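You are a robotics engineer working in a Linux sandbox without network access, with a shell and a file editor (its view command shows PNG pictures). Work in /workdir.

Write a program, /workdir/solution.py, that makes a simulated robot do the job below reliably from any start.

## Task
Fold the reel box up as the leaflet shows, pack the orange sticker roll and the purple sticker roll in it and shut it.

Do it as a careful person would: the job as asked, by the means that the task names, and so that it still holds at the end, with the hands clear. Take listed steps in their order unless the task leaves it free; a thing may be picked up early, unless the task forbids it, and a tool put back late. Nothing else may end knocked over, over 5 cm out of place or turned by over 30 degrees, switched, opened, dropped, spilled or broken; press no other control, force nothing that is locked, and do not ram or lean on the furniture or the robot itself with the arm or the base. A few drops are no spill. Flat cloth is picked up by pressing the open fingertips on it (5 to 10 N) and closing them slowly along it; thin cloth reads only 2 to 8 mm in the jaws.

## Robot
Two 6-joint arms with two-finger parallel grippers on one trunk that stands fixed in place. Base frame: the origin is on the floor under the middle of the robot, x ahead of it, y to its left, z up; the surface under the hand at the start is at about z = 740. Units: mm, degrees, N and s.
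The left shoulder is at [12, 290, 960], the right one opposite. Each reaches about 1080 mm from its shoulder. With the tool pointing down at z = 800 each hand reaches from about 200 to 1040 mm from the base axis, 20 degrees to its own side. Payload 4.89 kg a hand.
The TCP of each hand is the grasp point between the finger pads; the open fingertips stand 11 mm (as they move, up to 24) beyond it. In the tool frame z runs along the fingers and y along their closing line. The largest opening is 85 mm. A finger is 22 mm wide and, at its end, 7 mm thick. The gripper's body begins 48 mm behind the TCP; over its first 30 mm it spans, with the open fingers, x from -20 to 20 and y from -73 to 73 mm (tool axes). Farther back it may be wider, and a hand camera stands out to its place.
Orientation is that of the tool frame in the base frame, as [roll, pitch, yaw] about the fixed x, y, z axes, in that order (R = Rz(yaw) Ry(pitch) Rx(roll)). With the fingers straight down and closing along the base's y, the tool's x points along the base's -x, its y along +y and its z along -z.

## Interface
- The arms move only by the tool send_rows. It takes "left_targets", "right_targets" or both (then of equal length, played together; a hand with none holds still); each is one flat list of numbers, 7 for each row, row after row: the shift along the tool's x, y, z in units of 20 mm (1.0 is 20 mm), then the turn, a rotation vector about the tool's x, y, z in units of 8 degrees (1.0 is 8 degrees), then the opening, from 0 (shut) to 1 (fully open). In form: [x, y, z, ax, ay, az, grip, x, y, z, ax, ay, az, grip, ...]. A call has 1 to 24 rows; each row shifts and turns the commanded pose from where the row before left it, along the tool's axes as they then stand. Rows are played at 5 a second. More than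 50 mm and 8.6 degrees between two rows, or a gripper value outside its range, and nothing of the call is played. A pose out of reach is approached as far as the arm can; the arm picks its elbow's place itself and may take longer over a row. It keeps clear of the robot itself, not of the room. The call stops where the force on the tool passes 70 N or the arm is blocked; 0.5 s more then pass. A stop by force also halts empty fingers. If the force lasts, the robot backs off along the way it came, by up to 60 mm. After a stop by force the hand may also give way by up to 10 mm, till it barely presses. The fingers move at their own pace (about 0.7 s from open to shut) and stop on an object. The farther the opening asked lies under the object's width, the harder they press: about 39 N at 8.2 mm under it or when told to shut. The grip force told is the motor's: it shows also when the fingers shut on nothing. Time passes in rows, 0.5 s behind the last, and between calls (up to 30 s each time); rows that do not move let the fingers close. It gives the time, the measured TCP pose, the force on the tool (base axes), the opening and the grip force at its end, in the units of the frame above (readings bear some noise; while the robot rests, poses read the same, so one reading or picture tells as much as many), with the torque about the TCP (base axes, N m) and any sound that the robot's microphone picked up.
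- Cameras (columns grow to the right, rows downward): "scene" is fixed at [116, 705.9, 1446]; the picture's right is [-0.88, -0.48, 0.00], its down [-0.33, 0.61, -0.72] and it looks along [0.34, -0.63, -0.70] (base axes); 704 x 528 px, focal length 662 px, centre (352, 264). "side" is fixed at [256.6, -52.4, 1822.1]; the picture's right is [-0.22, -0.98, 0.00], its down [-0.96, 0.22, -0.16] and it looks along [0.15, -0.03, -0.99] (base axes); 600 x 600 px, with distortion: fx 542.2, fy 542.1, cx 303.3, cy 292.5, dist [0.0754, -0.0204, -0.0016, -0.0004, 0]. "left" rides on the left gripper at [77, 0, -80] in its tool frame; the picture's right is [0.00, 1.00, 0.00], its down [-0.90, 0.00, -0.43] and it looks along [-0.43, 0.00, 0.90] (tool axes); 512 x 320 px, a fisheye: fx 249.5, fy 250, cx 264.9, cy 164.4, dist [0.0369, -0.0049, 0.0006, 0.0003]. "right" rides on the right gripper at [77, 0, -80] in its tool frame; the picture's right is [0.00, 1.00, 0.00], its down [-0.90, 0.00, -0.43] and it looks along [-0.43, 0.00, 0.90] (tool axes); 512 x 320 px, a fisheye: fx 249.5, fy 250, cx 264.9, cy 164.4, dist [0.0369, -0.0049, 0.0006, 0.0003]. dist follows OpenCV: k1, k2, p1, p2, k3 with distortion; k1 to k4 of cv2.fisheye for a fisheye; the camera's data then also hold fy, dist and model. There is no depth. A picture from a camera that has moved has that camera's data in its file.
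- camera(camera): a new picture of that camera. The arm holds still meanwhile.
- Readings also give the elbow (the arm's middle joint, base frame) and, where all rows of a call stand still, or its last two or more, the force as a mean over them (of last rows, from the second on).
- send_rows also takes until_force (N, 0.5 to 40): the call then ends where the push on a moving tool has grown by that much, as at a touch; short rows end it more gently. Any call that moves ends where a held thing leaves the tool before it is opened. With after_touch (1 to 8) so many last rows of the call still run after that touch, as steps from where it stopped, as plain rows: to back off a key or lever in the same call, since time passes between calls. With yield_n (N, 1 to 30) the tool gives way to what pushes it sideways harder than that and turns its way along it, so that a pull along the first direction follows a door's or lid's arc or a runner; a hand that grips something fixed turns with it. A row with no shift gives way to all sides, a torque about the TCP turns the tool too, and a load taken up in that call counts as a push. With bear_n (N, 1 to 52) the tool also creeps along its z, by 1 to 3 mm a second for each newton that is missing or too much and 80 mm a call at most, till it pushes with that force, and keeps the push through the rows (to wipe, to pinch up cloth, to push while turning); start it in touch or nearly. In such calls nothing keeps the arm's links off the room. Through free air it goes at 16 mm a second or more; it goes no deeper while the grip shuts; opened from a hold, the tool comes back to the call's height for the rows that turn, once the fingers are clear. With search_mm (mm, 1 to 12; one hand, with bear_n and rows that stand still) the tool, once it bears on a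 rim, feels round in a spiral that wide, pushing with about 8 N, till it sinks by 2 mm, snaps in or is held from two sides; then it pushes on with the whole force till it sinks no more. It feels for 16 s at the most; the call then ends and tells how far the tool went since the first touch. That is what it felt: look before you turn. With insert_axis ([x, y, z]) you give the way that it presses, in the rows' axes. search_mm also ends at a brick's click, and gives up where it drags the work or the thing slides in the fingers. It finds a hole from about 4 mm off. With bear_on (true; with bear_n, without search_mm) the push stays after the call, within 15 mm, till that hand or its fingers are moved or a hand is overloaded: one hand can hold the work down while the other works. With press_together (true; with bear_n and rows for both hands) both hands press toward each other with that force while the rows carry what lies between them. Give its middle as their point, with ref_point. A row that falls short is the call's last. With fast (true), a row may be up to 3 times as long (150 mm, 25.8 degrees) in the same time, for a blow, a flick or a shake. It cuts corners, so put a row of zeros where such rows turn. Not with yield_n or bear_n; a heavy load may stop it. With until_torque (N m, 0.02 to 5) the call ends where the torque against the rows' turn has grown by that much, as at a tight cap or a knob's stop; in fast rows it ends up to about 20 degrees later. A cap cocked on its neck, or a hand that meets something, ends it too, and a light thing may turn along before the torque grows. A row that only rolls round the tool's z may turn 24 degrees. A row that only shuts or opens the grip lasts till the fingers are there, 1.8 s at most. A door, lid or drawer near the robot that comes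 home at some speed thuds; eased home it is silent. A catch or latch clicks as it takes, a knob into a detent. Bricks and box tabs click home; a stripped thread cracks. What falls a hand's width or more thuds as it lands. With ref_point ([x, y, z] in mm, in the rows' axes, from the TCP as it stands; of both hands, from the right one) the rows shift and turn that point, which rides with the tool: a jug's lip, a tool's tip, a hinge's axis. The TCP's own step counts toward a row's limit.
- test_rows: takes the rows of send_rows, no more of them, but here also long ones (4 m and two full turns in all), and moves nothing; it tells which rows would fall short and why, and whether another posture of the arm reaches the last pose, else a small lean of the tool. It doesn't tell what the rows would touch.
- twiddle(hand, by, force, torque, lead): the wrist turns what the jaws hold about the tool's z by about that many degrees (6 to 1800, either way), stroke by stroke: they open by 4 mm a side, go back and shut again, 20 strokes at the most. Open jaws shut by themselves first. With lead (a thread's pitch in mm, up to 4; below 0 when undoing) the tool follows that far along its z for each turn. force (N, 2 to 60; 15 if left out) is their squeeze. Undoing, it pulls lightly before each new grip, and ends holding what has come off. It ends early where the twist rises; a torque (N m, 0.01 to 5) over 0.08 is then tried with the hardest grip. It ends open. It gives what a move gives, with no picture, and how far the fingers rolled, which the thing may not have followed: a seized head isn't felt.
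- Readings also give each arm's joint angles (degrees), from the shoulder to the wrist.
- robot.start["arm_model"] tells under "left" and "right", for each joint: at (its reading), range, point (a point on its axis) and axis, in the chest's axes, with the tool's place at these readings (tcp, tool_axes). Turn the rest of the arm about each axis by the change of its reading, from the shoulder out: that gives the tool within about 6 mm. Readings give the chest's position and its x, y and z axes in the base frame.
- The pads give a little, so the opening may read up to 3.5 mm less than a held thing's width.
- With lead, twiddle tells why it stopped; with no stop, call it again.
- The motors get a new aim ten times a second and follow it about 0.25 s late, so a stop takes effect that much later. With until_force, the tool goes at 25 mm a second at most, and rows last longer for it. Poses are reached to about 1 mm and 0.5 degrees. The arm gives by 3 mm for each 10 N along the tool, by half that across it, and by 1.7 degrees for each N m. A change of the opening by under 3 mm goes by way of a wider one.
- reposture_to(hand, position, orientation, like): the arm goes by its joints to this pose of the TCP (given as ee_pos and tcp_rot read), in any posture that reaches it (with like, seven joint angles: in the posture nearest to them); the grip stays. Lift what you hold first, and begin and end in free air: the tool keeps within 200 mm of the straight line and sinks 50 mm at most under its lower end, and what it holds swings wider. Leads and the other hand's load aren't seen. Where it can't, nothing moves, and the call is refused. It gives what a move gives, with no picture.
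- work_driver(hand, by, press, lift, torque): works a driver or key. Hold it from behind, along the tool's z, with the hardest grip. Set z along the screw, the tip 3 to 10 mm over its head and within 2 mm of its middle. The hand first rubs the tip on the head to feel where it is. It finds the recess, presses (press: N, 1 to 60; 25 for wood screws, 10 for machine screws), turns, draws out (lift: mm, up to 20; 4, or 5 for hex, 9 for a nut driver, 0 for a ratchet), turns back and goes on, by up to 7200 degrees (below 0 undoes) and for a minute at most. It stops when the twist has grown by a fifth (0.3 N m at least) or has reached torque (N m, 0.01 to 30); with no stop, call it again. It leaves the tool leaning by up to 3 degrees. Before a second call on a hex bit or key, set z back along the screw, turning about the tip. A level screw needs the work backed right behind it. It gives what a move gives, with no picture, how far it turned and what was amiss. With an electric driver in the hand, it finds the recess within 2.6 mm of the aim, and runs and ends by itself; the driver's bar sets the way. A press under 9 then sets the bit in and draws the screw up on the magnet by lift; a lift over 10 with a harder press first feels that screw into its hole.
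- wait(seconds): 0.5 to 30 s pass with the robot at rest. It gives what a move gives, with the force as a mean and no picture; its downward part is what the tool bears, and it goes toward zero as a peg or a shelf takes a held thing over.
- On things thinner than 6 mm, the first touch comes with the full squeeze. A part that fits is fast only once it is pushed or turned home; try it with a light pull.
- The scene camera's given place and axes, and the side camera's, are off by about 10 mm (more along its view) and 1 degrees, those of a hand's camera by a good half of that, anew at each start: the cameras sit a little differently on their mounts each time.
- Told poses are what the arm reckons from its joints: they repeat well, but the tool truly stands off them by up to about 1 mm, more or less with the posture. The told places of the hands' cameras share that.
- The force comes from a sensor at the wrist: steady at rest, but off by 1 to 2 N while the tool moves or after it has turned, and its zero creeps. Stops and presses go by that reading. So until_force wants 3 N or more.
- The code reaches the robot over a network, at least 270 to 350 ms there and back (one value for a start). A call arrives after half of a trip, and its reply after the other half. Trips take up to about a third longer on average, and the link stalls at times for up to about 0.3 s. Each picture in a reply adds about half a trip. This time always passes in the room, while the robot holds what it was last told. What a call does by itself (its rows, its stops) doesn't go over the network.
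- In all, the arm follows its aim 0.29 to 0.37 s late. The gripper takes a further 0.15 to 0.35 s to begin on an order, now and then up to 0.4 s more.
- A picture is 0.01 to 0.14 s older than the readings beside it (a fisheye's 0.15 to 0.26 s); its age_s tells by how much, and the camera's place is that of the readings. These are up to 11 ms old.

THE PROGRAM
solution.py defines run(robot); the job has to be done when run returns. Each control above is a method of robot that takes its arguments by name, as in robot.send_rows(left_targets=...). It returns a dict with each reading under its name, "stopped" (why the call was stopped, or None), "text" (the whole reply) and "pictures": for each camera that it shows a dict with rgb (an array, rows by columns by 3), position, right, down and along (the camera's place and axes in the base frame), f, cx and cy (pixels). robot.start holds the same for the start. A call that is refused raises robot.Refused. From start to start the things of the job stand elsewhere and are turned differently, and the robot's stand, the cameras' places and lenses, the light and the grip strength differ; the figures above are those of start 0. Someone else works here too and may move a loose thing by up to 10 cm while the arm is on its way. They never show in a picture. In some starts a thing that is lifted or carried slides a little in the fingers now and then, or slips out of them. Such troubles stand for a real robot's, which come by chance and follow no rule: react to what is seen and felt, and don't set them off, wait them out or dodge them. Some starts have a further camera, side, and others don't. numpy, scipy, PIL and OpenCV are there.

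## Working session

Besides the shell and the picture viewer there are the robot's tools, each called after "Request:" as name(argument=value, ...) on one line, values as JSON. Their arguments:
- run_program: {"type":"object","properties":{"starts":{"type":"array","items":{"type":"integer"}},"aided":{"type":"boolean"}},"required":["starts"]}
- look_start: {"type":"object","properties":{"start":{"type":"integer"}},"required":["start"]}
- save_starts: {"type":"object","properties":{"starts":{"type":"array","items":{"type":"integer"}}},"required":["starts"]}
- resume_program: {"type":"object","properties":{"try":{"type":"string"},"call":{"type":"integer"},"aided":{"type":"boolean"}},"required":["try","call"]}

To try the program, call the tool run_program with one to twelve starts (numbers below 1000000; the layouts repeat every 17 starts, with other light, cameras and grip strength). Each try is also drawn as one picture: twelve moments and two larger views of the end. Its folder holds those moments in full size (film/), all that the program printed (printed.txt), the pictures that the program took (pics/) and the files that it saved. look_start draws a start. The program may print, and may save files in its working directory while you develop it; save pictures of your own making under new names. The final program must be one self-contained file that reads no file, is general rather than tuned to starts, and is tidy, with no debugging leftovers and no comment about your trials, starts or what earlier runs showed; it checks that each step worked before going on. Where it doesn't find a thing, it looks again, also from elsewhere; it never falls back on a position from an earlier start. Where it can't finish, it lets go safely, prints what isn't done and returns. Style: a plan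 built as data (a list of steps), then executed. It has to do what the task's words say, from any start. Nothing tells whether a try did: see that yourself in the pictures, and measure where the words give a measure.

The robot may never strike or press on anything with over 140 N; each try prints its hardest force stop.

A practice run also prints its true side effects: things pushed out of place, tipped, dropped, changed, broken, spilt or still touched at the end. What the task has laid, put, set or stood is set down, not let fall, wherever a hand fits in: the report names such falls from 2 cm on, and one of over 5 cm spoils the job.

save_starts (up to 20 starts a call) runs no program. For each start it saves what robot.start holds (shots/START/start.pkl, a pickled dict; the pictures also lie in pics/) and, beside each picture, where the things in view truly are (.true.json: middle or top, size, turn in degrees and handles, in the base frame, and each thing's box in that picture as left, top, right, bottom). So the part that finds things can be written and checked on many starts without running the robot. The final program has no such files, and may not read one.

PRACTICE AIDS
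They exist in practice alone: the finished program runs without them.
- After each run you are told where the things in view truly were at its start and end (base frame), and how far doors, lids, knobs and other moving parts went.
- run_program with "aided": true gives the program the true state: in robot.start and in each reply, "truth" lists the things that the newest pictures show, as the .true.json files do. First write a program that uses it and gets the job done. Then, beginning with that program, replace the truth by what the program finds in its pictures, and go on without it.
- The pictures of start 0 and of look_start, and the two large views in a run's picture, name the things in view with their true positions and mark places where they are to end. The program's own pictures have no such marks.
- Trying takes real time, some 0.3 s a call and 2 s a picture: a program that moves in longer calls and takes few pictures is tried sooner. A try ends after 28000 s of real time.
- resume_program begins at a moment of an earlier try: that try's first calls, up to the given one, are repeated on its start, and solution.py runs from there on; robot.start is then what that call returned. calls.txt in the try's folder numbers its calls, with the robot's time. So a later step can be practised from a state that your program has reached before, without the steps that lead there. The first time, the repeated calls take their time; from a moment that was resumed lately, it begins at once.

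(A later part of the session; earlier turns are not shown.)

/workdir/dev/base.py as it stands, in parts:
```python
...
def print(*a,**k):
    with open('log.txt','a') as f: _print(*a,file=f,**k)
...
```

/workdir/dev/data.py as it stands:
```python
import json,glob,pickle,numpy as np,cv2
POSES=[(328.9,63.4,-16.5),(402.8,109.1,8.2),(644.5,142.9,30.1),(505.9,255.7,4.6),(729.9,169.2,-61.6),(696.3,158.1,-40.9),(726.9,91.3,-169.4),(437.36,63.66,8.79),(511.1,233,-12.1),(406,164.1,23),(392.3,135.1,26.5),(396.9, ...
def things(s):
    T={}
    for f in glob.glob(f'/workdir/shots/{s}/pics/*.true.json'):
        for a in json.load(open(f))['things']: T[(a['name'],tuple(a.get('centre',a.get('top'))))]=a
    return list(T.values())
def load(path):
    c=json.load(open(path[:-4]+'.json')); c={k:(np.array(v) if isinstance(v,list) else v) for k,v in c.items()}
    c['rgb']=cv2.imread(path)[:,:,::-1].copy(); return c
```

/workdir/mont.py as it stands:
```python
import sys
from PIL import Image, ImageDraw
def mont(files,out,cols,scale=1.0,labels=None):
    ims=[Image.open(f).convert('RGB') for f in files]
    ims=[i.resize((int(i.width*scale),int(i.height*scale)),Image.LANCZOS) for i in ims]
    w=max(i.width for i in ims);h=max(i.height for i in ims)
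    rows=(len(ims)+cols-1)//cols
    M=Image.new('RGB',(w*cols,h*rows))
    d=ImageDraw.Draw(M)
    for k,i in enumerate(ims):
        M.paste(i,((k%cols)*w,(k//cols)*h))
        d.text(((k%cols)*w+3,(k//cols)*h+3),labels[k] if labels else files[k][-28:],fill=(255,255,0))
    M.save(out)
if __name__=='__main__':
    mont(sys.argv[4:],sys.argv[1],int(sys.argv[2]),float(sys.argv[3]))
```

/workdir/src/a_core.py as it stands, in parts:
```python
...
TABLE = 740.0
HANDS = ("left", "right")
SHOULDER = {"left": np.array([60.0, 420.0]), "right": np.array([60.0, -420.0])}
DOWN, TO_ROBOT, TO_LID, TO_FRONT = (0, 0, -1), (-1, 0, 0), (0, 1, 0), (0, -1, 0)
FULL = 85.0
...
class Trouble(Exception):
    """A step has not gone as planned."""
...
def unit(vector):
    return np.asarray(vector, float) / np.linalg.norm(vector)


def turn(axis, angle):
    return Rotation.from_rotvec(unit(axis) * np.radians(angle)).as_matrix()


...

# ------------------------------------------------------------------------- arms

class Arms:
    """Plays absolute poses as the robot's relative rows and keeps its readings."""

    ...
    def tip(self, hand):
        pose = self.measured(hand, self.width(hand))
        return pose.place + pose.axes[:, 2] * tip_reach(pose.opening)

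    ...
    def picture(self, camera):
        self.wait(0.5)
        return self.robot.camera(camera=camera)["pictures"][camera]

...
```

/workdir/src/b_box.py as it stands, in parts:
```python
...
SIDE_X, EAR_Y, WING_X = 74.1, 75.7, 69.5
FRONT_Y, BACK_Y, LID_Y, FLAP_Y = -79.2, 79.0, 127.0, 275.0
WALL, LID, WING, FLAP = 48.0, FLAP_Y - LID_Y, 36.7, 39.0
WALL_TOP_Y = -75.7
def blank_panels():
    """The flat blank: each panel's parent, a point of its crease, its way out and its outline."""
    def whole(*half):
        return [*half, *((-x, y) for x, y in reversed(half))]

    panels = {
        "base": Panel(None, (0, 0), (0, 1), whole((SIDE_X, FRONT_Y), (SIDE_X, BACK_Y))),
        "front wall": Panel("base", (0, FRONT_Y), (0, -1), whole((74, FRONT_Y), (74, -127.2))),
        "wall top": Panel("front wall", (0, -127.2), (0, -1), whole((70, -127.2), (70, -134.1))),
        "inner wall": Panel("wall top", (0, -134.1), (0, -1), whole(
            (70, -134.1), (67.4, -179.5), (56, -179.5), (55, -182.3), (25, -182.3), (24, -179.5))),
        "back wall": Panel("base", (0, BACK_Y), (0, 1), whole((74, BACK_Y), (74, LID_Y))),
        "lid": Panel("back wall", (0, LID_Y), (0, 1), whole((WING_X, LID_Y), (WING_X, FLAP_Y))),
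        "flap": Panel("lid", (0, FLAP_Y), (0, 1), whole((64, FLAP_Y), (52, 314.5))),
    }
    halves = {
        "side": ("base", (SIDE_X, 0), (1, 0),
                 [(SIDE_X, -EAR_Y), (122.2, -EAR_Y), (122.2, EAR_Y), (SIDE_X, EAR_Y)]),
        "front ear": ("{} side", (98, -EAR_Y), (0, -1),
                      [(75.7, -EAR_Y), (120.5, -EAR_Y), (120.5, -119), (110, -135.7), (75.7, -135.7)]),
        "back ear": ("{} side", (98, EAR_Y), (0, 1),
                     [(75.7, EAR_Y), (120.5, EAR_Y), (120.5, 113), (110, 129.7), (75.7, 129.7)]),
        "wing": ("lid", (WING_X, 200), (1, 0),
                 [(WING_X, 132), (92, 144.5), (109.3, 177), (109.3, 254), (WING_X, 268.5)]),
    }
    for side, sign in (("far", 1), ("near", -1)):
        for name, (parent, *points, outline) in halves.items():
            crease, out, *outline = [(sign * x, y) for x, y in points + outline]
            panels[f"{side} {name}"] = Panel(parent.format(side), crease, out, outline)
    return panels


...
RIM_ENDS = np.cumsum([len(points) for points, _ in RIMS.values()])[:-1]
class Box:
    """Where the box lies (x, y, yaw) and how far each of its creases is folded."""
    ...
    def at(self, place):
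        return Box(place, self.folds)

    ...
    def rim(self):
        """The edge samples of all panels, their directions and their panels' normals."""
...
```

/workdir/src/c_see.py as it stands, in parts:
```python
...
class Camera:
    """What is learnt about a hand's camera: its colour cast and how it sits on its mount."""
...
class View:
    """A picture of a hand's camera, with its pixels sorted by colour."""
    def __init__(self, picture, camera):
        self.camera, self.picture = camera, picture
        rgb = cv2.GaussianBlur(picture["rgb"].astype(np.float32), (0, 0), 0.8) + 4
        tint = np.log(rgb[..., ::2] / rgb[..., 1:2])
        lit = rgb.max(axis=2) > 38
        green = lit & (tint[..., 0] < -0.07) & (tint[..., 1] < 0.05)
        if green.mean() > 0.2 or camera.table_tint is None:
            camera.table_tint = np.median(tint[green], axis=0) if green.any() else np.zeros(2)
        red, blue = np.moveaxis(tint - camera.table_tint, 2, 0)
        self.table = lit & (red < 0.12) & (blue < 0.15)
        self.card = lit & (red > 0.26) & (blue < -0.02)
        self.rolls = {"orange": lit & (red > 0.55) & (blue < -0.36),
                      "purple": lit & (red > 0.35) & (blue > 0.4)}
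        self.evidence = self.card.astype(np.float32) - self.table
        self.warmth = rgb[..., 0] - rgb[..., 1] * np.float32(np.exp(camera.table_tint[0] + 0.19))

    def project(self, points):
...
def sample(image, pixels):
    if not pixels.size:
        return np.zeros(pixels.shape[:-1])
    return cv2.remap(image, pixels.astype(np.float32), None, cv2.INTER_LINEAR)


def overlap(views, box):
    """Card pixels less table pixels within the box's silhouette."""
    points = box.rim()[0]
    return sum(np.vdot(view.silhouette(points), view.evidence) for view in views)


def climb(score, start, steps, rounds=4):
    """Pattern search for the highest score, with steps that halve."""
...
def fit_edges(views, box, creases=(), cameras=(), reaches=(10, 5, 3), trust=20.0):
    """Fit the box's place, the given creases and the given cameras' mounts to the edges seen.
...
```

```bash
cd /workdir; cat runs/009*/printed.txt | cut -c1-130 | tail -30; echo; cat runs/012*/printed.txt | cut -c1-140 | head -60
```

```text
hold l t 6.6 tip [-40.3  -0.3   4. ] F [-2.4  3.2 37.2] w 0.0 err [-0.2  0.1 13.9]
in 56.0 8.4 r t 8.1 tip [133.3   0.    0.2] F [8.6 1.7 0. ] w 0.0 err [2.9 0.  1.2]
in 53.0 17.7 r t 9.3 tip [133.2  -0.    0.7] F [17.8  0.7  0.1] w 0.0 err [ 5.6 -0.   1.7]
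up r t 11.7 tip [118.5  -0.1  35.3] F [ 9.8 -0.1  3.9] w 0.0 err [ 3.  -0.1  2.5]
     box [437.0, 63.0, 741.0] 9.0 0 rs=47
over r t 14.5 tip [58.6 -0.1 31.8] F [4.1 0.4 1.8] w 0.0 err [ 0.1 -0.1  0.5]
     box [437.0, 63.0, 741.0] 9.0 0 rs=133
    rel box [437.0, 63.0, 741.0] 9.0 0 rs=79
hold l t 35.2 tip [39.3  0.9  3.7] F [-9.5  4.4 40. ] w 0.0 err [-0.7  1.3 13.6]
in 56.0 2.1 r t 36.6 tip [-131.8   -0.6   -0.3] F [-3.   1.1  2.3] w 0.0 err [-1.7 -0.6  0.7]
in 50.4 12.7 r t 38.0 tip [-130.3   -0.2    0.2] F [-13.6  -0.9   5.6] w 0.0 err [-5.5 -0.1  1.2]
in 49.1 13.5 r t 39.1 tip [-129.5   -0.2    0.1] F [-14.4   1.2   5.3] w 0.0 err [-6.  -0.2  1.1]
up r t 41.4 tip [-116.8   -0.7   32.2] F [-7.3 -0.4  0.1] w 0.0 err [-3.4 -0.6 -0.6]
     box [441.0, 64.0, 741.0] 9.0 0 ls=42 rs=79
over r t 44.1 tip [-59.3   0.1  32.3] F [-1.8  0.3  3.9] w 0.0 err [-1.   0.2  1. ]
     box [441.0, 64.0, 741.0] 9.0 0 ls=127 rs=79
    rel box [441.0, 64.0, 741.0] 9.0 0 ls=75 rs=79
ear r t 69.8 tip [-56.6 -49.6  24.9] F [ 1.2 -0.1 -0.3] w 0.0 err [-0.4 -0.1 -0.1]
     box [439.0, 64.0, 742.0] 9.0 0 ls=66 rs=79 lfe=156
    rel box [440.0, 64.0, 742.0] 9.0 0 ls=66 rs=79 lfe=90
ear r t 82.8 tip [ 56.3 -49.3  24.1] F [-1.4 -0.4  0. ] w 0.0 err [ 0.   0.2 -0.9]
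     box [440.0, 64.0, 742.0] 9.0 0 ls=66 rs=70 lfe=90 rfe=157
    rel box [440.0, 64.0, 742.0] 9.0 0 ls=66 rs=70 lfe=90 rfe=91
ear l t 107.3 tip [-57.2  50.   24.4] F [0.6 0.8 0.1] w 0.0 err [-0.9  0.6 -0.6]
     box [440.0, 64.0, 742.0] 9.0 0 ls=65 rs=70 lfe=90 rfe=91 lbe=156
    rel box [440.0, 64.0, 742.0] 9.0 0 ls=65 rs=70 lfe=90 rfe=91 lbe=90
ear l t 120.2 tip [56.1 49.1 24. ] F [-0.6  0.5  0.1] w 0.0 err [-0.2 -0.3 -1. ]
     box [440.0, 64.0, 742.0] 9.0 0 ls=65 rs=70 lfe=90 rfe=91 lbe=90 rbe=157
    rel box [440.0, 65.0, 742.0] 9.0 0 ls=65 rs=70 lfe=90 rfe=91 lbe=90 rbe=91
    end box [440.0, 64.0, 742.0] 9.0 0 ls=65 rs=70 lfe=90 rfe=91 lbe=90 rbe=91

hold l t 6.6 tip [-40.3  -0.3   4. ] F [-2.4  3.2 37.2] w 0.0 err [-0.2  0.1 13.9]
in 56.0 8.4 r t 8.1 tip [133.3   0.    0.2] F [8.6 1.7 0. ] w 0.0 err [2.9 0.  1.2]
in 53.0 17.7 r t 9.3 tip [133.2  -0.    0.7] F [17.8  0.7  0.1] w 0.0 err [ 5.6 -0.   1.7]
up r t 11.7 tip [118.5  -0.1  35.3] F [ 9.8 -0.1  3.9] w 0.0 err [ 3.  -0.1  2.5]
     box [437.0, 63.0, 741.0] 9.0 0 rs=47
over r t 14.7 tip [55.   0.2 31.7] F [4.5 1.1 5.4] w 0.0 err [1.  0.2 2. ]
     box [437.0, 63.0, 741.0] 9.0 0 rs=136 rfe=-3 rbe=-3
over r t 15.9 tip [52.8  0.2 29.2] F [7.  1.3 7.4] w 0.0 err [2.3 0.1 4.2]
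     box [437.0, 63.0, 741.0] 9.0 0 rs=141 rfe=-12 rbe=-12
over r t 17.1 tip [50.9  0.2 26.8] F [ 6.6  0.4 10.4] w 0.0 err [2.7 0.2 5.5]
     box [437.0, 63.0, 741.0] 9.0 0 rs=145 rfe=-22 rbe=-22
over r t 18.3 tip [49.1  0.2 24.2] F [ 5.9 -2.4 14.6] w 0.0 err [2.7 0.2 6.9]
     box [437.0, 63.0, 741.0] 9.0 0 rs=149 rfe=-34 rbe=-34
     box [437.0, 63.0, 741.0] 9.0 0 rs=156 rfe=-62 rbe=-62
    rel box [437.0, 63.0, 741.0] 9.0 0 rs=93 rfe=-34 rbe=-34
hold l t 41.5 tip [39.7  1.   3.7] F [-9.7  4.6 40.3] w 0.0 err [-0.4  1.3 13.6]
in 56.0 2.5 r t 42.9 tip [-132.4   -0.2   -0.2] F [-1.6  0.1  3. ] w 0.0 err [-2.3 -0.2  0.8]
in 50.6 13.2 r t 44.3 tip [-130.5   -0.2   -0. ] F [-12.3  -0.8   5.3] w 0.0 err [-5.5 -0.2  1. ]
in 49.5 14.1 r t 45.5 tip [-129.8   -0.1   -0. ] F [-13.2  -0.9   5.2] w 0.0 err [-5.9 -0.1  1. ]
up r t 47.7 tip [-117.3   -0.8   32.2] F [-8.  -2.4  0.8] w 0.0 err [-3.6 -0.7 -0.6]
     box [441.0, 64.0, 741.0] 9.0 0 ls=42 rs=93 rfe=-34 rbe=-34
over r t 50.7 tip [-54.9  -0.2  30.4] F [-1.1 -0.   3.9] w 0.0 err [-1.1 -0.2  0.7]
     box [441.0, 64.0, 741.0] 9.0 0 ls=134 rs=93 rfe=-34 rbe=-34
over r t 52.0 tip [-52.3  -0.1  27.8] F [-5.1 -0.6  7.4] w 0.0 err [-2.1 -0.1  2.8]
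     box [441.0, 64.0, 741.0] 9.0 0 ls=139 rs=93 lfe=-7 rfe=-34 lbe=-7 rbe=-34
over r t 53.2 tip [-50.2  -0.3  25.3] F [-6.  -0.6 11.4] w 0.0 err [-2.3 -0.2  4. ]
     box [441.0, 64.0, 741.0] 9.0 0 ls=143 rs=93 lfe=-18 rfe=-34 lbe=-18 rbe=-34
over r t 54.5 tip [-48.4  -0.   22.9] F [-7.9 -1.5 14.5] w 0.0 err [-2.3  0.   5.6]
     box [441.0, 64.0, 741.0] 9.0 0 ls=148 rs=93 lfe=-30 rfe=-34 lbe=-30 rbe=-34
     box [441.0, 64.0, 741.0] 9.0 0 ls=152 rs=93 lfe=-51 rfe=-34 lbe=-51 rbe=-34
    rel box [441.0, 64.0, 741.0] 9.0 0 ls=91 rs=93 lfe=-26 rfe=-34 lbe=-26 rbe=-34
ear r t 82.8 tip [-51.1 -50.8  24.9] F [ 0.3 -0.4  0.3] w 0.0 err [-1.2 -0.2 -0.1]
     box [440.0, 64.0, 742.0] 9.0 0 ls=84 rs=93 lfe=157 rfe=-34 lbe=-26 rbe=-34
    rel box [440.0, 64.0, 742.0] 9.0 0 ls=84 rs=93 lfe=91 rfe=-34 lbe=-26 rbe=-34
ear r t 95.7 tip [ 49.4 -50.7  25. ] F [-1.3  0.3  0.3] w 0.0 err [-0.6 -0.  -0. ]
     box [440.0, 64.0, 742.0] 9.0 0 ls=84 rs=86 lfe=91 rfe=155 lbe=-26 rbe=-34
    rel box [440.0, 64.0, 742.0] 9.0 0 ls=84 rs=86 lfe=91 rfe=90 lbe=-26 rbe=-34
ear l t 119.5 tip [-50.2  51.2  24.5] F [ 0.8  0.5 -0.3] w 0.0 err [-0.2  0.7 -0.5]
     box [440.0, 64.0, 742.0] 9.0 0 ls=85 rs=86 lfe=91 rfe=89 lbe=156 rbe=-34
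    rel box [440.0, 64.0, 742.0] 9.0 0 ls=84 rs=86 lfe=91 rfe=89 lbe=90 rbe=-34
ear l t 132.2 tip [48.9 50.9 24.2] F [-0.7  0.8 -0.1] w 0.0 err [-1.2  0.3 -0.8]
     box [440.0, 64.0, 742.0] 9.0 0 ls=84 rs=86 lfe=91 rfe=89 lbe=90 rbe=155
    rel box [440.0, 64.0, 742.0] 9.0 0 ls=84 rs=85 lfe=91 rfe=89 lbe=90 rbe=89
nudge l t 143.0 tip [85.3  0.8 34.3] F [ 2.4  0.9 -0.4] w 0.0 err [ 0.6  0.9 -0.7]
     box [440.0, 64.0, 742.0] 9.0 0 ls=84 rs=92 lfe=91 rfe=89 lbe=90 rbe=89
     box [440.0, 64.0, 742.0] 9.0 0 ls=84 rs=92 lfe=91 rfe=89 lbe=90 rbe=89
nudge l t 149.8 tip [-85.5   0.2  33.4] F [-3.   0.1  0.1] w 0.0 err [-0.9  0.3 -1.6]
     box [440.0, 64.0, 742.0] 9.0 0 ls=92 rs=92 lfe=91 rfe=89 lbe=90 rbe=89
     box [440.0, 64.0, 742.0] 9.0 0 ls=91 rs=92 lfe=91 rfe=89 lbe=90 rbe=89
    end box [440.0, 64.0, 742.0] 9.0 0 ls=91 rs=92 lfe=91 rfe=89 lbe=90 rbe=89
hold l t 163.2 tip [-0.3 30.   5.8] F [-7.4  0.2 45.5] w 0.0 err [-0.3  0.3 15.7]
in 108.3 8.2 r t 164.6 tip [  -0.4 -190.8   -0.1] F [-1.8 -5.6  5. ] w 0.0 err [-0.4 -3.2  0.9]
up r t 166.6 tip [  -0.4 -167.7   61.1] F [-0.2 -1.7  2.1] w 0.0 err [-0.4 -1.7 -0.7]
     box [440.0, 64.0, 741.0] 9.0 0 ls=91 rs=92 lfe=91 rfe=89 lbe=90 rbe=89 fw=25 wt=15 iw=13
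over r t 169.7 tip [ -0.2 -74.8  85.1] F [0.4 2.6 0.5] w 0.0 err [-0.2  0.  -0.4]
     box [440.0, 64.0, 741.0] 9.0 0 ls=91 rs=92 lfe=91 rfe=89 lbe=90 rbe=89 fw=7 wt=6 iw=-2
over r t 170.9 tip [  0.1 -64.4  83. ] F [0.2 1.6 0.9] w 0.0 err [ 0.  -0.3 -0.9]
     box [440.0, 64.0, 741.0] 9.0 0 ls=91 rs=92 lfe=91 rfe=89 lbe=90 rbe=89 fw=7 wt=6 iw=-2
over r t 172.2 tip [ -0.1 -53.3  74.8] F [-0.3  2.7  0.7] w 0.0 err [-0.1 -0.1 -0.7]
     box [440.0, 64.0, 741.0] 9.0 0 ls=91 rs=92 lfe=91 rfe=89 lbe=90 rbe=89 fw=7 wt=6 iw=-2
```

```bash
cd /workdir; for r in 013 014 015 016; do echo "## $r"; cat $(find runs/$r* -name log.txt) 2>/dev/null| cut -c1-150 | head -24; done
```

```text
## 013
## 014
resumed 155.7
    in r t164 tip[  -1.3 -190.6   -0.2] F[-0. -9.  5.] w0.0 ls=91 rs=92 lfe=91 rfe=89 lbe=90 rbe=89 box=(440, 64, 741, 9, 0)
    up r t166 tip[  -0.8 -159.5   64. ] F[ 0. -2.  1.] w0.0 fw=21 wt=29 iw=15
    up r t169 tip[  -0.8 -159.4   64. ] F[ 0. -1.  1.] w0.0 wt=30 iw=14
    rel r t171 tip[  -1.1 -197.9    0.7] F[0. 2. 1.] w0.0 fw=5 wt=11 iw=0 box=(440, 64, 741, 8, 0)
    in r t172 tip[  -1.5 -187.1    1.2] F[-3. -9.  3.] w0.0 fw=0 wt=18 iw=4
    up r t174 tip[  -1.3 -172.4   32. ] F[-0. -2.  2.] w0.0 fw=13 wt=27 iw=10 box=(440, 64, 741, 9, 0)
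    up r t175 tip[  -1.1 -151.1   55.9] F[ 1. -0.  1.] w0.0 fw=32 wt=28
    up r t177 tip[  -1.4 -123.1   69.6] F[1. 1. 0.] w0.0 fw=50 wt=29 iw=11
    up r t178 tip[ -1.5 -91.9  72.3] F[0. 1. 2.] w0.0 fw=81 wt=22 iw=5
    up r t179 tip[ -1.1 -77.   69.9] F[ 1. -3.  1.] w0.0 rfe=90 fw=91 wt=28 iw=8 box=(441, 64, 741, 8, 0)
    up r t180 tip[ -1.1 -66.1  60.7] F[ 1. -1.  3.] w0.0 lfe=92 rfe=92 wt=58 iw=11
    up r t182 tip[ -0.8 -64.3  54.4] F[-2.  3.  7.] w0.0 lfe=91 rfe=90 fw=90 wt=70 iw=15
    rel r t190 tip[  -1.5 -160.2   69.6] F[1. 3. 0.] w0.0 rfe=89 fw=50 wt=42 iw=2
    0 r t198 tip[  -0.  -110.    75.1] F[ 0. -0. -1.] w38.2 fw=65 wt=44
    20 r t199 tip[ -0.2 -98.6  73.1] F[ 1. -0.  1.] w38.2 fw=70 wt=49
    40 r t201 tip[ -0.3 -88.   68.6] F[-1.  0.  0.] w38.2 fw=75 wt=56 iw=3
    60 r t203 tip[ -0.7 -74.2  62.7] F[ 0. -1.  1.] w38.2 rfe=90 fw=85 wt=60 iw=4
    75 r t204 tip[ -0.3 -66.1  56.7] F[ 1. -1.  1.] w38.2 fw=90 wt=64 iw=5
    90 r t206 tip[ -0.4 -62.4  49.4] F[-1. -2.  3.] w38.2 wt=70 iw=13
    100 r t209 tip[ -0.3 -62.6  44.4] F[ 0. -1.  4.] w39.6 fw=89 wt=75 iw=18
    110 r t211 tip[  0.1 -63.8  40.9] F[0. 0. 2.] w51.8 fw=90 wt=81 iw=13
  STOP stopped in row 1 (right hand): the held thing left the tool; the commanded pose is now the measured one
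    120 r t212 tip[ -0.2 -63.2  34.8] F[1. 1. 2.] w35.3 lfe=90 wt=96 iw=16
## 015
resumed 189.8
    0 r t199 tip[ -0.7 -66.4  48. ] F[ 1. -1.  5.] w33.1 ls=91 rs=92 lfe=91 rfe=90 lbe=90 rbe=89 fw=89 wt=76 iw=11 box=(441, 64, 741, 8, 0)
    45 r t201 tip[ -0.4 -64.7  40.2] F[-1. -0.  3.] w33.1 fw=90 wt=94 iw=10
    38 r t202 tip[ -0.4 -64.5  36. ] F[-0.  0.  5.] w33.1 fw=91 wt=99 iw=15
    30 r t203 tip[ -0.  -63.2  30.4] F[ 1. -0.  4.] w33.1 fw=90 iw=28
    22 r t205 tip[ -0.  -63.5  21.8] F[2. 1. 5.] w33.1 lfe=90 iw=38
    14 r t206 tip[ -0.1 -63.5  13.7] F[-1.  1.  4.] w33.1 iw=46
    8 r t208 tip[  0.2 -63.3   8.1] F[-1.  1.  4.] w33.1 iw=50
    pinch r t210 tip[ -0.7 -67.1   6.6] F[-2.  2.  0.] w26.6 wt=98 iw=60
    pinch r t213 tip[ -0.2 -69.2   7.3] F[1. 4. 1.] w23.0 rs=91 fw=89 wt=90 iw=71
    pinch r t215 tip[ -0.1 -72.1   7.7] F[1. 5. 3.] w17.3 wt=76 iw=93
    pinch r t216 tip[ -0.3 -75.8   8. ] F[0. 1. 4.] w9.4 fw=90 wt=71 iw=110
    open r t222 tip[ -0.7 -75.3   6.5] F[ 0.  1. -0.] w30.2 wt=77 iw=102 box=(442, 64, 741, 8, 0)
    rel wt=78 iw=101
## 016
resumed 212.6
['stopped', 'text', 't', 'left_ee_pos', 'left_tcp_rot', 'left_force', 'left_mean force', 'left_moment', 'left_grip_width', 'left_grasp_force', 'left_j
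    pinch r t214 tip[ -1.  -75.8   7.7] F[-1.  0.  4.] w9.4 ls=91 rs=91 lbe=90 rbe=89 fw=90 wt=72 iw=109 box=(441, 64, 741, 8, 0)
    open r t218 tip[ -0.2 -75.6   6.9] F[-1.  1.  0.] w30.2 wt=79 iw=100 box=(442, 64, 741, 8, 0)
    above r t221 tip[ -0.8 -75.5  53.7] F[0. 1. 1.] w0.0 wt=80
  TEXT 222.1 ['heard: click, click']
    press r t222 tip[ -0.1 -75.2  51.3] F[-0.  0.  6.] w0.0 wt=81 iw=98
    press r t223 tip[  0.2 -74.4  51. ] F[-2.  1. 13.] w0.0 
    press r t224 tip[  0.2 -74.5  50.5] F[-4.  2. 19.] w0.0 wt=87 iw=92
    press r t226 tip[  0.4 -74.   50.3] F[-6.  1. 25.] w0.0 wt=91 iw=88
    up r t231 tip[ -0.4 -75.7  78.5] F[ 0.  0. -0.] w0.0 fw=89
    up r t242 tip[ -0.5 -75.7  78.4] F[ 1.  1. -1.] w0.0 
  TEXT 245.9 ['right hand out of reach, approached as far as the arm can: row 11 (row 11: the arm would meet the other arm; short by 3.0 mm and 7.0 de
  TEXT None ['taken']
    up r t246 tip[ -1.  -56.3  81.6] F[-0.  3.  1.] w85.3 box=(440, 71, 741, 8, 0)
```

```bash
cd /workdir; grep -l "def step6" runs/*/solution.py; for r in $(grep -l "def step6" runs/*/solution.py | tail -2); do echo "## $r"; cat $(dirname $r)/log.txt | cut -c1-140 | grep -v "^pen" | head -42; done
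```

```text
runs/026_start7/solution.py
runs/027_start7/solution.py
runs/028_start7/solution.py
## runs/027_start7/solution.py
resumed 401.6
     ls=91 rs=89 lbe=90 rbe=89 fw=89 wt=91 iw=88 bw=-2 l=5 llw=94 rlw=94 lf=57 box=(508, 34, 742, 4, 0)
    at l t410 tip[ -1.3 280.6  26.6] F[ 1.  0. -1.] w40.0 bw=0 l=6 box=(509, 34, 741, 4, 0)
    pinch l t412 tip[ -1.  279.1  26.5] F[ 2. -4. -1.] w3.2 lf=59
    up l t414 tip[ -1.2 264.9  79.8] F[ 3. -6. -4.] w2.9 bw=9 l=15 lf=52 box=(509, 35, 741, 4, 0)
    up l t416 tip[ -1.8 228.  137.7] F[ 3. -5. -6.] w2.9 bw=26 l=19 lf=45
    up l t418 tip[ -1.8 173.9 180.6] F[ 0. -3. -7.] w2.9 bw=47 l=18 lf=39
    up l t419 tip[ -1.7 107.5 203.5] F[ 2. -1. -9.] w2.9 bw=71 l=12 lf=34 box=(509, 36, 741, 4, 0)
    up l t421 tip[ -1.5  79.5 205.6] F[  2.   1. -10.] w2.9 bw=80 l=11 lf=32 box=(510, 35, 741, 4, 0)
    down l t429 tip[ -0.7 197.  168.7] F[ 2. -7. -9.] w3.2 bw=49 l=6 lf=44
    rel l t432 tip[ -0.5 190.4 225.1] F[ 0. -0.  0.] w40.0 bw=38 l=10 lf=46
     box=(509, 35, 741, 4, 0)
    hold r t442 tip[ -0.4 -77.6  50.5] F[-6.  0. 28.] w0.0 fw=90
    (55, 80, 45, 50) l t443 tip[ -0.6 165.4  94.9] F[ 1. -1.  0.] w0.0 bw=43 l=15 box=(510, 35, 742, 4, 0)
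    (75, 80, 40, 68) l t445 tip[ -0.  128.1 115.4] F[ 1. -1.  1.] w0.0 bw=58 l=22
    (100, 78, 38, 88) l t447 tip[ -0.1  78.4 118.6] F[ 1. -1.  1.] w0.0 bw=75 l=32
    (115, 75, 38) l t448 tip[ -0.3  58.2 110.6] F[ 2. -1.  2.] w0.0 bw=80 l=39 box=(510, 35, 741, 4, 0)
    (130, 73, 38) l t450 tip[ 0.1 42.9 98.6] F[ 0. -1.  2.] w0.0 bw=88 l=43 box=(510, 35, 742, 4, 0)
    (140, 76, 38) l t451 tip[ 0.3 31.7 91.9] F[ 1. -1.  2.] w0.0 rbe=90 bw=90 l=49
    (152, 78, 38) l t453 tip[ 0.6 24.6 85.5] F[-0.  5.  8.] w0.0 fw=89 bw=91 l=57 lf=45 box=(510, 35, 741, 4, 0)
    F r t455 tip[ -1.4 -99.6 115. ] F[1. 2. 0.] w0.0 bw=90 l=59 box=(510, 31, 741, 3, 0)
    f65 r t457 tip[ -0.5 -90.3  98.7] F[1. 1. 1.] w0.0 l=60 lf=71 box=(510, 32, 741, 3, 0)
     l t457 tip[-0.  22.1 82.9] F[ 1. -2.  1.] w0.0 
    f75 r t458 tip[ -0.6 -86.9  94.5] F[0. 1. 1.] w0.0 l=61 lf=77 box=(510, 33, 741, 3, 0)
     l t458 tip[-0.  22.2 82.9] F[ 1. -2.  2.] w0.0 
    f90 r t460 tip[ -0.7 -79.2  91.1] F[0. 1. 1.] w0.0 l=60 lf=91
     l t460 tip[ 0.  22.5 83.3] F[ 1. -0.  3.] w0.0 
    f104 r t461 tip[ -0.5 -72.7  90.5] F[0. 0. 1.] w0.0 lf=102
     l t461 tip[ 0.  22.6 83.8] F[1. 0. 4.] w0.0 
    a157 r t463 tip[ -0.5 -75.7  78.4] F[ 1.  0. -0.] w0.0 l=64 lf=103
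     l t463 tip[ 0.2 20.6 79.7] F[-0. -0.  5.] w0.0 
    a162 r t464 tip[ -1.  -77.3  66. ] F[1. 1. 1.] w0.0 l=69 lf=105
     l t464 tip[ 0.4 17.7 75.2] F[-0.  0.  5.] w0.0 
    a166 r t466 tip[ -1.  -78.8  55.4] F[0. 1. 0.] w0.0 l=74 lf=104
     l t466 tip[ 0.4 16.3 71.7] F[0. 1. 5.] w0.0 
    out l t469 tip[ 0.2 15.4 70.9] F[ 1. -2.  2.] w0.0 l=75 lf=61 box=(510, 32, 741, 3, 0)
    a172 l t471 tip[-0.  13.5 64.8] F[ 1. -2.  3.] w0.0 l=81 box=(510, 32, 741, 4, 0)
    a178 l t472 tip[ 0.7 12.  60.8] F[1. 0. 7.] w0.0 l=85 lf=41 box=(511, 32, 741, 3, 0)
    a182 l t474 tip[ 0.7 11.7 59.5] F[-0.  0. 14.] w0.0 l=86 lf=30
    a185 l t475 tip[ 0.9 11.5 57.8] F[-2.  4. 20.] w0.0 bw=91 l=88 lf=6 box=(511, 31, 741, 3, 0)
    press r t478 tip[ -1.  -53.6  54.2] F[-1.  2. 11.] w0.0 bw=90 l=90 lf=-40 box=(512, 31, 741, 3, 0)
    rel l t480 tip[ -0.1 150.5 149.2] F[-0. -3.  2.] w0.0 rbe=89 bw=88 l=93 lf=-38 box=(512, 30, 741, 3, 0)
## runs/028_start7/solution.py
resumed 466.2
     ls=91 rs=89 lbe=90 rbe=90 fw=89 wt=91 bw=90 l=74 llw=94 rlw=94 lf=104 box=(510, 33, 741, 3, 0)
    a169 r t468 tip[ -0.1 -81.1  55.2] F[1. 1. 1.] w0.0 l=77 lf=98 box=(511, 31, 741, 3, 0)
     l t468 tip[-0.1 15.5 68.8] F[1. 1. 4.] w0.0 
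    a172 r t469 tip[ -0.2 -81.2  54.9] F[ 1. -0.  1.] w0.0 l=80
     l t469 tip[ 0.4 14.8 66.1] F[-0.  2.  7.] w0.0 
    a174 r t471 tip[ -0.2 -81.4  54.8] F[ 1. -1.  0.] w0.0 l=81 lf=97
     l t471 tip[ 0.3 14.1 65. ] F[0. 3. 7.] w0.0 
    out l t474 tip[ 0.5 13.3 63.2] F[ 1. -1.  2.] w0.0 lbe=89 rbe=89 bw=87 l=87 lf=91 box=(512, 29, 741, 3, 0)
    a178 l t475 tip[ 0.7 11.3 58.9] F[ 1. -2.  4.] w0.0 lbe=90 l=91 lf=88 box=(512, 28, 741, 3, 0)
    a182 l t477 tip[ 0.5 11.1 54.5] F[ 1. -2.  4.] w0.0 rs=90 rbe=90 bw=88 l=95 llw=93 rlw=93 lf=85
    a185 l t478 tip[ 0.6 10.4 54.4] F[-1. -0. 10.] w0.0 l=94 lf=86
    press r t481 tip[ -0.7 -54.   49.5] F[1. 3. 0.] w0.0 rbe=89 l=95 lf=85
    rel l t483 tip[  0.4 150.9 149.4] F[-0. -3.  2.] w0.0 
    rel r t496 tip[ -0.9 -53.9  59.8] F[ 1.  3. -1.] w0.0 
    rel r t498 tip[ -0.7 -54.2 149.7] F[ 1.  3. -0.] w0.0 
    end ls=91 rs=90 lbe=90 rbe=89 fw=89 wt=91 iw=88 bw=88 l=95 llw=93 rlw=93 lf=85 box=(512, 28, 741, 3, 0)
    end ls=91 rs=90 lbe=90 rbe=89 fw=89 wt=91 iw=88 bw=88 l=95 llw=93 rlw=93 lf=85 box=(512, 28, 741, 3, 0)
```

```bash
cd /workdir; cat runs/026*/log.txt | cut -c1-140 | grep -v "^pen" | head -52
```

```text
resumed 245.9
     ls=91 rs=89 lbe=90 rbe=89 fw=89 wt=91 iw=88 box=(504, 35, 741, 4, 0)
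    in l t264 tip[  0.4 326.5   0.1] F[-0.  7.  2.] w0.0 box=(504, 36, 741, 4, 0)
    up l t268 tip[ -0.4 252.5 161.3] F[ 0. -2.  2.] w0.0 l=6 lf=1 box=(504, 35, 741, 4, 0)
    rel l t275 tip[  0.  354.9  60.8] F[ 0. -3.  3.] w0.0 box=(505, 35, 741, 4, 0)
    under l t281 tip[  1.  305.7  13.8] F[ 2. 16.  5.] w0.0 l=0 lf=37 box=(506, 33, 741, 4, 0)
    wedge l t282 tip[ -0.  270.3  94.8] F[ 3.  3. -1.] w0.0 bw=3 l=22 lf=51
    wedge l t284 tip[ -0.5 194.  174.2] F[ 2.  2. -2.] w0.0 bw=14 l=48 lf=33
    wedge l t287 tip[ -0.9  90.5 204.6] F[ 1.  1. -1.] w0.0 bw=0 l=17 lf=25
    wedge l t288 tip[ -1.2  11.  191.8] F[ 1.  1. -1.] w0.0 
    rel l t291 tip[ -0.7 224.7 152.7] F[ 2.  1. -2.] w0.0 
    back l t297 tip[ -0.6 251.9 107.4] F[ 0.  0. -0.] w0.0 
    back l t299 tip[  0.4 289.6   4.3] F[-1. -1.  2.] w0.0 l=0 lf=6
    back l t300 tip[  0.2 290.4   2.2] F[-1. -2.  7.] w0.0 lf=0
     box=(506, 34, 741, 4, 0)
    holder off box=(506, 34, 742, 4, 0)
    lid held lf=10
    up l t325 tip[108.9 217.1  27.3] F[10.  3.  2.] w0.0 bw=-1 l=1 rlw=43 box=(507, 34, 742, 5, 0)
    over l t328 tip[ 58.7 216.1  25. ] F[3. 1. 2.] w0.0 rlw=134
    over l t329 tip[ 54.7 215.6  19.5] F[3. 0. 3.] w0.0 rlw=146
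    over l t331 tip[ 51.6 215.6  14. ] F[1. 1. 4.] w0.0 rlw=157
     llw=1 rlw=158 box=(507, 35, 742, 5, 0)
    rel rlw=94
    off l=5 box=(507, 34, 742, 5, 0)
    up l t355 tip[-109.8  217.9   24.4] F[-15.   4.   5.] w0.0 bw=-2 l=2 llw=39 box=(509, 35, 742, 4, 0)
    over l t358 tip[-57.8 216.1  24.2] F[-2.  0.  3.] w0.0 llw=133
    over l t359 tip[-53.5 216.3  18.7] F[-2.  1.  4.] w0.0 llw=146
    over l t360 tip[-50.9 216.2  13.6] F[ 1. -0.  4.] w0.0 llw=157
     llw=158
    rel llw=94
    up l t386 tip[ -0.1 312.   26.3] F[-0. -0.  1.] w0.0 lf=52 box=(508, 34, 742, 4, 0)
    up l t393 tip[ -0.  311.4  26.6] F[0. 0. 1.] w0.0 lf=53
    over l t395 tip[ -0.2 280.6  34.4] F[1. 0. 3.] w0.0 lf=102
     lf=103
    rel lf=57
    done l=5
```

```bash
cd /workdir; python3 - <<'E'
import pickle,numpy as np
s=pickle.load(open('shots/0/start.pkl','rb'))
m=s['arm_model']['left']
print(m if not isinstance(m,dict) else {k:v for k,v in m.items()})
print(s['pictures']['left'].keys())
E
cat runs/031_start11/calls.txt | head -20
```

```text
{'at': [20.17, 14.26, 0.0, 95.57, 109.81, 89.98, 20.19], 'range': [[-170.0, 170.0], [-95.0, 112.0], [0.0, 0.0], [2.0, 164.0], [-66.0, 273.0], [-170.0, 170.0], [-175.0, 175.0]], 'point': [[60.0, 420.0, 0.0], [12.4, 290.5, 0.0], [12.4, 290.5, 0.0], [155.9, 377.3, 411.9], [502.0, 250.2, 278.9], [458.2, 130.9, 278.9], [552.0, 96.4, 178.8]], 'axis': [[0.0, 0.0, -1.0], [0.3449, 0.9387, 0.0], [0.0, 0.0, 0.0], [0.3449, 0.9387, 0.0], [-0.3449, -0.9387, 0.0], [0.9387, -0.3449, -0.0004], [0.0005, 0.0002, 1.0]], 'slides': [False, False, False, False, False, False, False], 'tcp': [551.9, 96.4, 36.8], 'tool_axes': [[-1.0, -0.0003, 0.0005], [-0.0003, 1.0, -0.0002], [-0.0005, -0.0002, -1.0]]}
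dict_keys(['position', 'right', 'down', 'along', 'f', 'cx', 'cy', 'fy', 'dist', 'model', 'age_s', 'rgb'])
1 1.6 s send_rows
2 3.2 s send_rows
3 4.6 s wait
4 4.9 s camera
5 6.4 s wait
6 6.8 s camera
7 9.5 s send_rows
8 10.8 s wait
9 11.2 s camera
10 12.7 s wait
11 13.0 s camera
12 16.1 s send_rows
13 18.9 s send_rows
14 20.2 s wait
15 20.6 s camera
16 23.7 s send_rows
17 25.0 s wait
18 25.3 s camera
19 28.4 s send_rows
20 29.8 s wait
```

```bash
cd /workdir; python3 - <<'E'
import re
p='src/b_box.py'; s=open(p).read()
s=s.replace("WALL, LID, WING, FLAP = 48.0, FLAP_Y - LID_Y, 36.7, 39.0","WALL, LID, WING, FLAP = 48.0, FLAP_Y - LID_Y, 39.9, 39.7")
s=s.replace("whole((70, -127.2), (70, -134.1))","whole((71, -127.2), (71, -134.1))")
s=s.replace("(70, -134.1), (67.4, -179.5), (56, -179.5), (55, -182.3), (25, -182.3), (24, -179.5)","(71, -134.1), (68.5, -180), (56, -180), (55, -182.9), (25, -182.9), (24, -180)")
s=s.replace("whole((WING_X, LID_Y), (WING_X, FLAP_Y))","whole((70.9, LID_Y), (70.9, FLAP_Y))")
s=s.replace("whole((64, FLAP_Y), (52, 314.5))","whole((65, FLAP_Y), (53, FLAP_Y + FLAP))")
s=s.replace("(122.2, -EAR_Y), (122.2, EAR_Y)","(122, -EAR_Y), (122, EAR_Y)")
s=s.replace("(120.5, -EAR_Y), (120.5, -119), (110, -135.7)","(120.1, -EAR_Y), (120.1, -118), (109.2, -135.7)")
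s=s.replace("(120.5, EAR_Y), (120.5, 113), (110, 129.7), (75.7, 129.7)","(120.1, EAR_Y), (120.1, 113), (109.2, 130.9), (75.7, 130.9)")
s=s.replace("(109.3, 177), (109.3, 254), (WING_X, 268.5)","(109.4, 177), (109.4, 253.5), (WING_X, 268)")
open(p,'w').write(s)
p='src/a_core.py'; s=open(p).read()
s=s.replace('''

# ------------------------------------------------------------------------- arms
''','''

def reach_margin(hand, tips, along=DOWN):
    """How far inside the arm's reach these fingertip places lie, for a tool along that way."""
    wrist = tips - WRIST * np.asarray(along)
    radius = np.linalg.norm(wrist[..., :2] - SHOULDER[hand], axis=-1)
    rise = wrist[..., 2] - SHOULDER_Z
    return np.minimum.reduce([radius - NEAREST, FARTHEST - np.hypot(radius, rise), wrist[..., 0] - 200])


def within_reach(hand, tip):
    """The place nearest to tip, at its height, that the hand reaches with ease."""
    out = tip[:2] - SHOULDER[hand]
    farthest = np.sqrt((FARTHEST - 25) ** 2 - (tip[2] + WRIST - SHOULDER_Z) ** 2)
    x, y = SHOULDER[hand] + unit(out) * np.clip(np.linalg.norm(out), NEAREST + 25, farthest)
    return np.array([max(x, 260), y, tip[2]])


# ------------------------------------------------------------------------- arms
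''')
s=s.replace('''DOWN, TO_ROBOT''','''SHOULDER_Z, WRIST, NEAREST, FARTHEST = 927.0, 266.0, 275.0, 929.0
DOWN, TO_ROBOT''',1)
open(p,'w').write(s)
p='src/c_see.py'; s=open(p).read()
s=s.replace('''        self.card = lit & (red > 0.26) & (blue < -0.02)
        self.rolls = {"orange": lit & (red > 0.55) & (blue < -0.36),
                      "purple": lit & (red > 0.35) & (blue > 0.4)}
''','''        self.rolls = {"orange": lit & (red > 0.55) & (blue < -0.36),
                      "purple": lit & (red > 0.35) & (blue > 0.4)}
        self.card = lit & (red > 0.26) & (blue < -0.02) & ~self.rolls["orange"]
''')
open(p,'w').write(s)
E
cat > src/d_room.py <<'E'


# -------------------------------------------------------------------------- room

CELL, CORNER = 3.0, np.array([100.0, -800.0])
GRID = np.stack([*np.meshgrid(np.arange(CORNER[0], 1300, CELL), np.arange(CORNER[1], 1000, CELL),
                              indexing="ij"), np.full((400, 600), TABLE)], axis=-1)
ROLL_RADIUS, ROLL_HEIGHT = 27.0, 20.0


def disc(radius):
    return cv2.getStructuringElement(cv2.MORPH_ELLIPSE, (2 * round(radius / CELL) + 1,) * 2)


def on_grid(mask, pixels):
    return np.uint8(sample(mask.astype(np.float32), pixels) > 0.5)


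def blobs(mask):
    """The outer contours of a mask's patches, the largest first."""
    contours, _ = cv2.findContours(mask, cv2.RETR_EXTERNAL, cv2.CHAIN_APPROX_NONE)
    return sorted(contours, key=cv2.contourArea, reverse=True)


def middle(contour):
    moments = cv2.moments(contour)
    return CORNER + CELL * np.array([moments["m01"], moments["m10"]]) / moments["m00"]


def distance_to(mask):
    return cv2.distanceTransform(np.uint8(mask == 0), cv2.DIST_L2, 5) * CELL


def look_up(field, points):
    cell = np.int32(np.round((points[..., :2] - CORNER) / CELL))
    return field[np.clip(cell[..., 0], 0, field.shape[0] - 1), np.clip(cell[..., 1], 0, field.shape[1] - 1)]


class Room:
    """A map of the table top: how far each place is from its edge and from what stands on it."""

    def __init__(self, views):
        bare, card, rolls = np.zeros((3, *GRID.shape[:2]), np.uint8)
        for view in views:
            pixels = view.project(GRID)
            bare |= cv2.morphologyEx(on_grid(view.table, pixels), cv2.MORPH_OPEN, disc(6))
            card |= on_grid(view.card, pixels)
            rolls |= on_grid(view.rolls["orange"] | view.rolls["purple"], pixels)
        patches = [patch for patch in blobs(bare) if cv2.contourArea(patch) * CELL ** 2 > 10000]
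        if not patches:
            raise Trouble("the table is not in sight")
        self.top = cv2.fillConvexPoly(np.zeros_like(bare), cv2.convexHull(np.vstack(patches)), 1)
        self.card = cv2.morphologyEx(card & self.top & (1 - bare), cv2.MORPH_OPEN, disc(20))
        self.unknown = self.top & (1 - bare) & (1 - cv2.dilate(rolls, disc(15)))
        self.inside = distance_to(1 - self.top) - distance_to(self.top)
        self.clear = None

    def mark_obstacles(self, box):
        """Whatever hides the table, apart from the box and the rolls, is an obstacle."""
        covered = np.zeros_like(self.top)
        for outline in np.split((box.rim()[0][:, 1::-1] - CORNER[::-1]) / CELL, RIM_ENDS):
            cv2.fillPoly(covered, [np.int32(outline)], 1)
        hidden = self.unknown & (1 - cv2.dilate(covered, disc(9)))
        self.clear = distance_to(cv2.morphologyEx(hidden, cv2.MORPH_OPEN, disc(15)))


def find_roll(views, colour, room):
    """The middle of the roll of that colour, from the view that shows it best, or None."""
    found = []
    for view in views:
        mask = on_grid(view.rolls[colour], view.project(GRID + (0, 0, ROLL_HEIGHT / 2)))
        for blob in blobs(cv2.morphologyEx(mask, cv2.MORPH_CLOSE, disc(6)))[:6]:
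            hull = cv2.convexHull(blob)
            size = np.sqrt(cv2.contourArea(hull) / np.pi) * CELL
            roundness = size / (cv2.minEnclosingCircle(hull)[1] * CELL)
            if 0.75 < size / ROLL_RADIUS < 1.4 and roundness > 0.7 and look_up(room.inside, middle(hull)) > 0:
                found.append((roundness, middle(hull)))
    return max(found, key=lambda entry: entry[0])[1] if found else None


def find_box(views, box, room):
    """The place at which the box, folded as it is, best covers the card that is seen."""
    patches = blobs(room.card)
    if not patches:
        raise Trouble("no card is in sight")
    centre = box.at((0, 0, 0)).rim()[0].mean(axis=0)

    def placed(values):
        return box.at((*(values[:2] - (turn((0, 0, 1), values[2]) @ centre)[:2]), values[2]))

    def score(values):
        return overlap(views, placed(values))

    starts = sorted(((*middle(patches[0]), yaw) for yaw in range(-180, 180, 15)), key=score)[-6:]
    return placed(max((climb(score, start, (24, 24, 8)) for start in starts), key=lambda found: found[1])[0])
E
cat > /tmp/t4.py <<'E'
import sys,time; sys.path.insert(0,'/workdir/dev')
from data import *
exec(''.join(open(f'/workdir/src/{f}.py').read() for f in ('a_core','b_box','c_see','d_room')))
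np.set_printoptions(precision=1,suppress=True,linewidth=200)
def views(d):
    C={h:Camera() for h in HANDS}
    return C,[View(load(f),C[f.split('_')[-1][:-4]]) for f in sorted(glob.glob(d+'/pics/*.png')) if '/000_' not in f]
def draw(R,b,rolls):
    im=np.zeros(R.top.shape+(3,),np.uint8); im[R.top>0]=(60,120,60); im[R.unknown>0]=(90,90,90); im[R.card>0]=(80,140,190); im[R.clear==0]=(0,0,200)
    for p in b.rim()[0]: cv2.circle(im,tuple(np.int32((p[:2]-CORNER)[::-1]/CELL).tolist()),0,(255,255,255))
    for p in rolls:
        if p is not None: cv2.circle(im,tuple(np.int32((p-CORNER)[::-1]/CELL).tolist()),9,(255,0,255))
    return im[::-1,::-1].copy()
if __name__=='__main__':
  for d,s in (('031_start11',11),('032_start0',0),('032_start6',6),('032_start4',4)):
    C,V=views('/workdir/runs/'+d); t=time.time(); V=V[:4]
    R=Room(V); t1=time.time(); b=find_box(V,Box((0,0,0)),R); t2=time.time(); R.mark_obstacles(b)
    b2,q=fit_edges(V,b,cameras=list(C.values()),reaches=(14,10,6,3,3))
    rolls=[find_roll(V,c,R) for c in ('orange','purple')]
    print(s,b.place-POSES[s],b2.place-POSES[s],q,rolls,[a['centre'][:2] for a in things(s) if a['name']=='sticker roll'],t1-t,t2-t1,time.time()-t2)
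    cv2.imwrite(f'/tmp/m{s}.png',draw(R,b2,rolls))
E
python3 /tmp/t4.py; python3 mont.py /tmp/all.png 2 1 /tmp/m11.png /tmp/m0.png /tmp/m6.png /tmp/m4.png
```

```text
11 [ 2.3 -0.6  0.5] [ 0.2 -1.  -0. ] 0.9905362776025236 [array([ 420.8, -134.6]), array([614. , -17.3])] [[419.0, -134.0], [613.0, -18.0]] 0.0804910659790039 0.32971858978271484 0.32475996017456055
0 [-2.  -3.7 -1.5] [ 1.2 -3.9 -0.1] 0.9471766848816029 [array([ 438.6, -157.4]), array([ 474.7, -294. ])] [[436.0, -152.0], [472.0, -287.0]] 0.06375694274902344 0.31163692474365234 0.32334089279174805
6 [-4.6 -4.8  0.4] [-3.   1.2  0. ] 0.9544072948328267 [array([530.2,  27.9]), array([ 593. , -103.3])] [[533.0, 25.0], [595.0, -106.0]] 0.0548853874206543 0.4945244789123535 0.31909728050231934
4 [-1.4  5.8  0.6] [ 0.1 -1.7  0.1] 0.9934123847167325 [array([498.4, -55.7]), array([ 636.5, -111.6])] [[498.0, -54.0], [636.0, -109.0]] 0.05999898910522461 0.3558614253997803 0.3322789669036865
```

View /tmp/all.png

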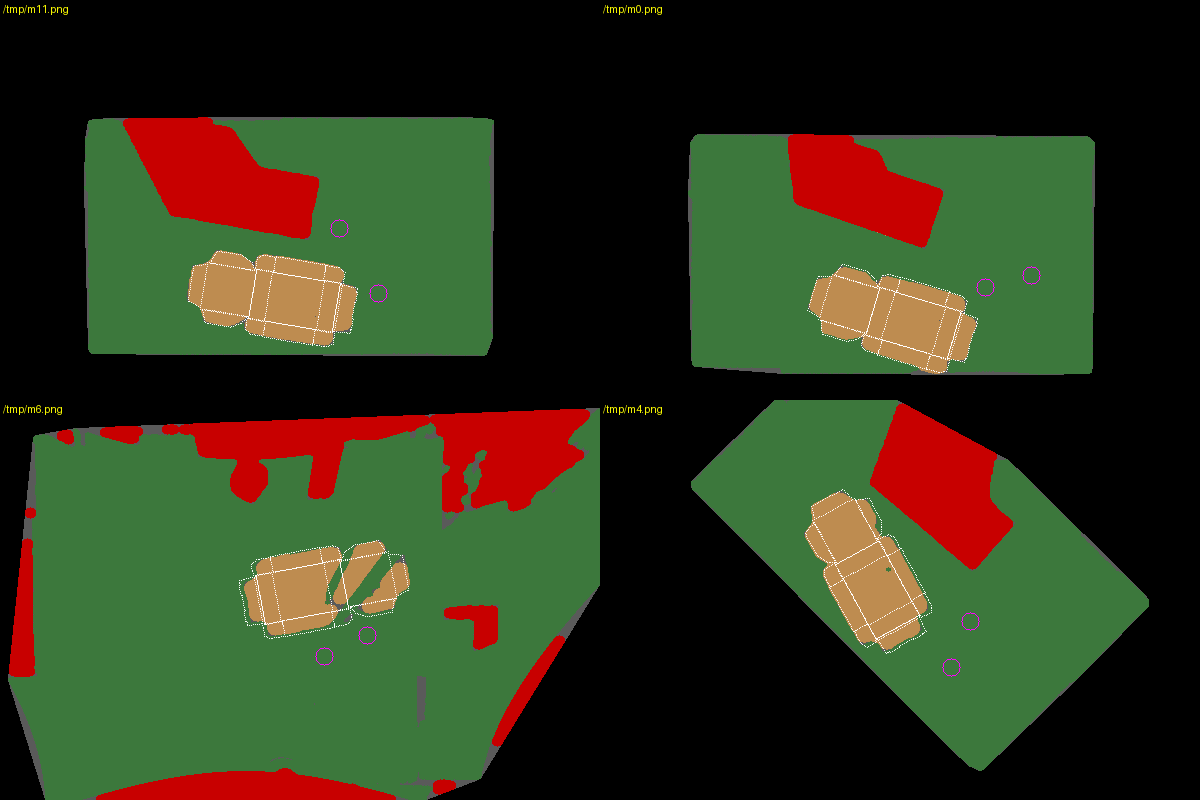

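```bash
cd /workdir; cat > /tmp/t5.py <<'E'
exec(open('/tmp/t4.py').read().split("if __name__")[0])
C,V=views('/workdir/runs/032_start6')
rows=[]
for v in V[:4]:
    im=v.picture['rgb'][:,:,::-1].copy(); m=np.zeros_like(im); m[v.table]=(0,160,0); m[v.card]=(60,130,200)
    rows.append(np.vstack([im,m]))
cv2.imwrite('/tmp/all.png',cv2.resize(np.hstack(rows),None,fx=.8,fy=.8)); print({h:c.table_tint for h,c in C.items()}.__repr__(), [c.table_tint.tolist() for c in C.values()])
E
python3 /tmp/t5.py
```

```text
{'left': array([-0.3, -0.1], dtype=float32), 'right': array([-0.3, -0.1], dtype=float32)} [[-0.2816968560218811, -0.08291464298963547], [-0.31394922733306885, -0.05114945024251938]]
```

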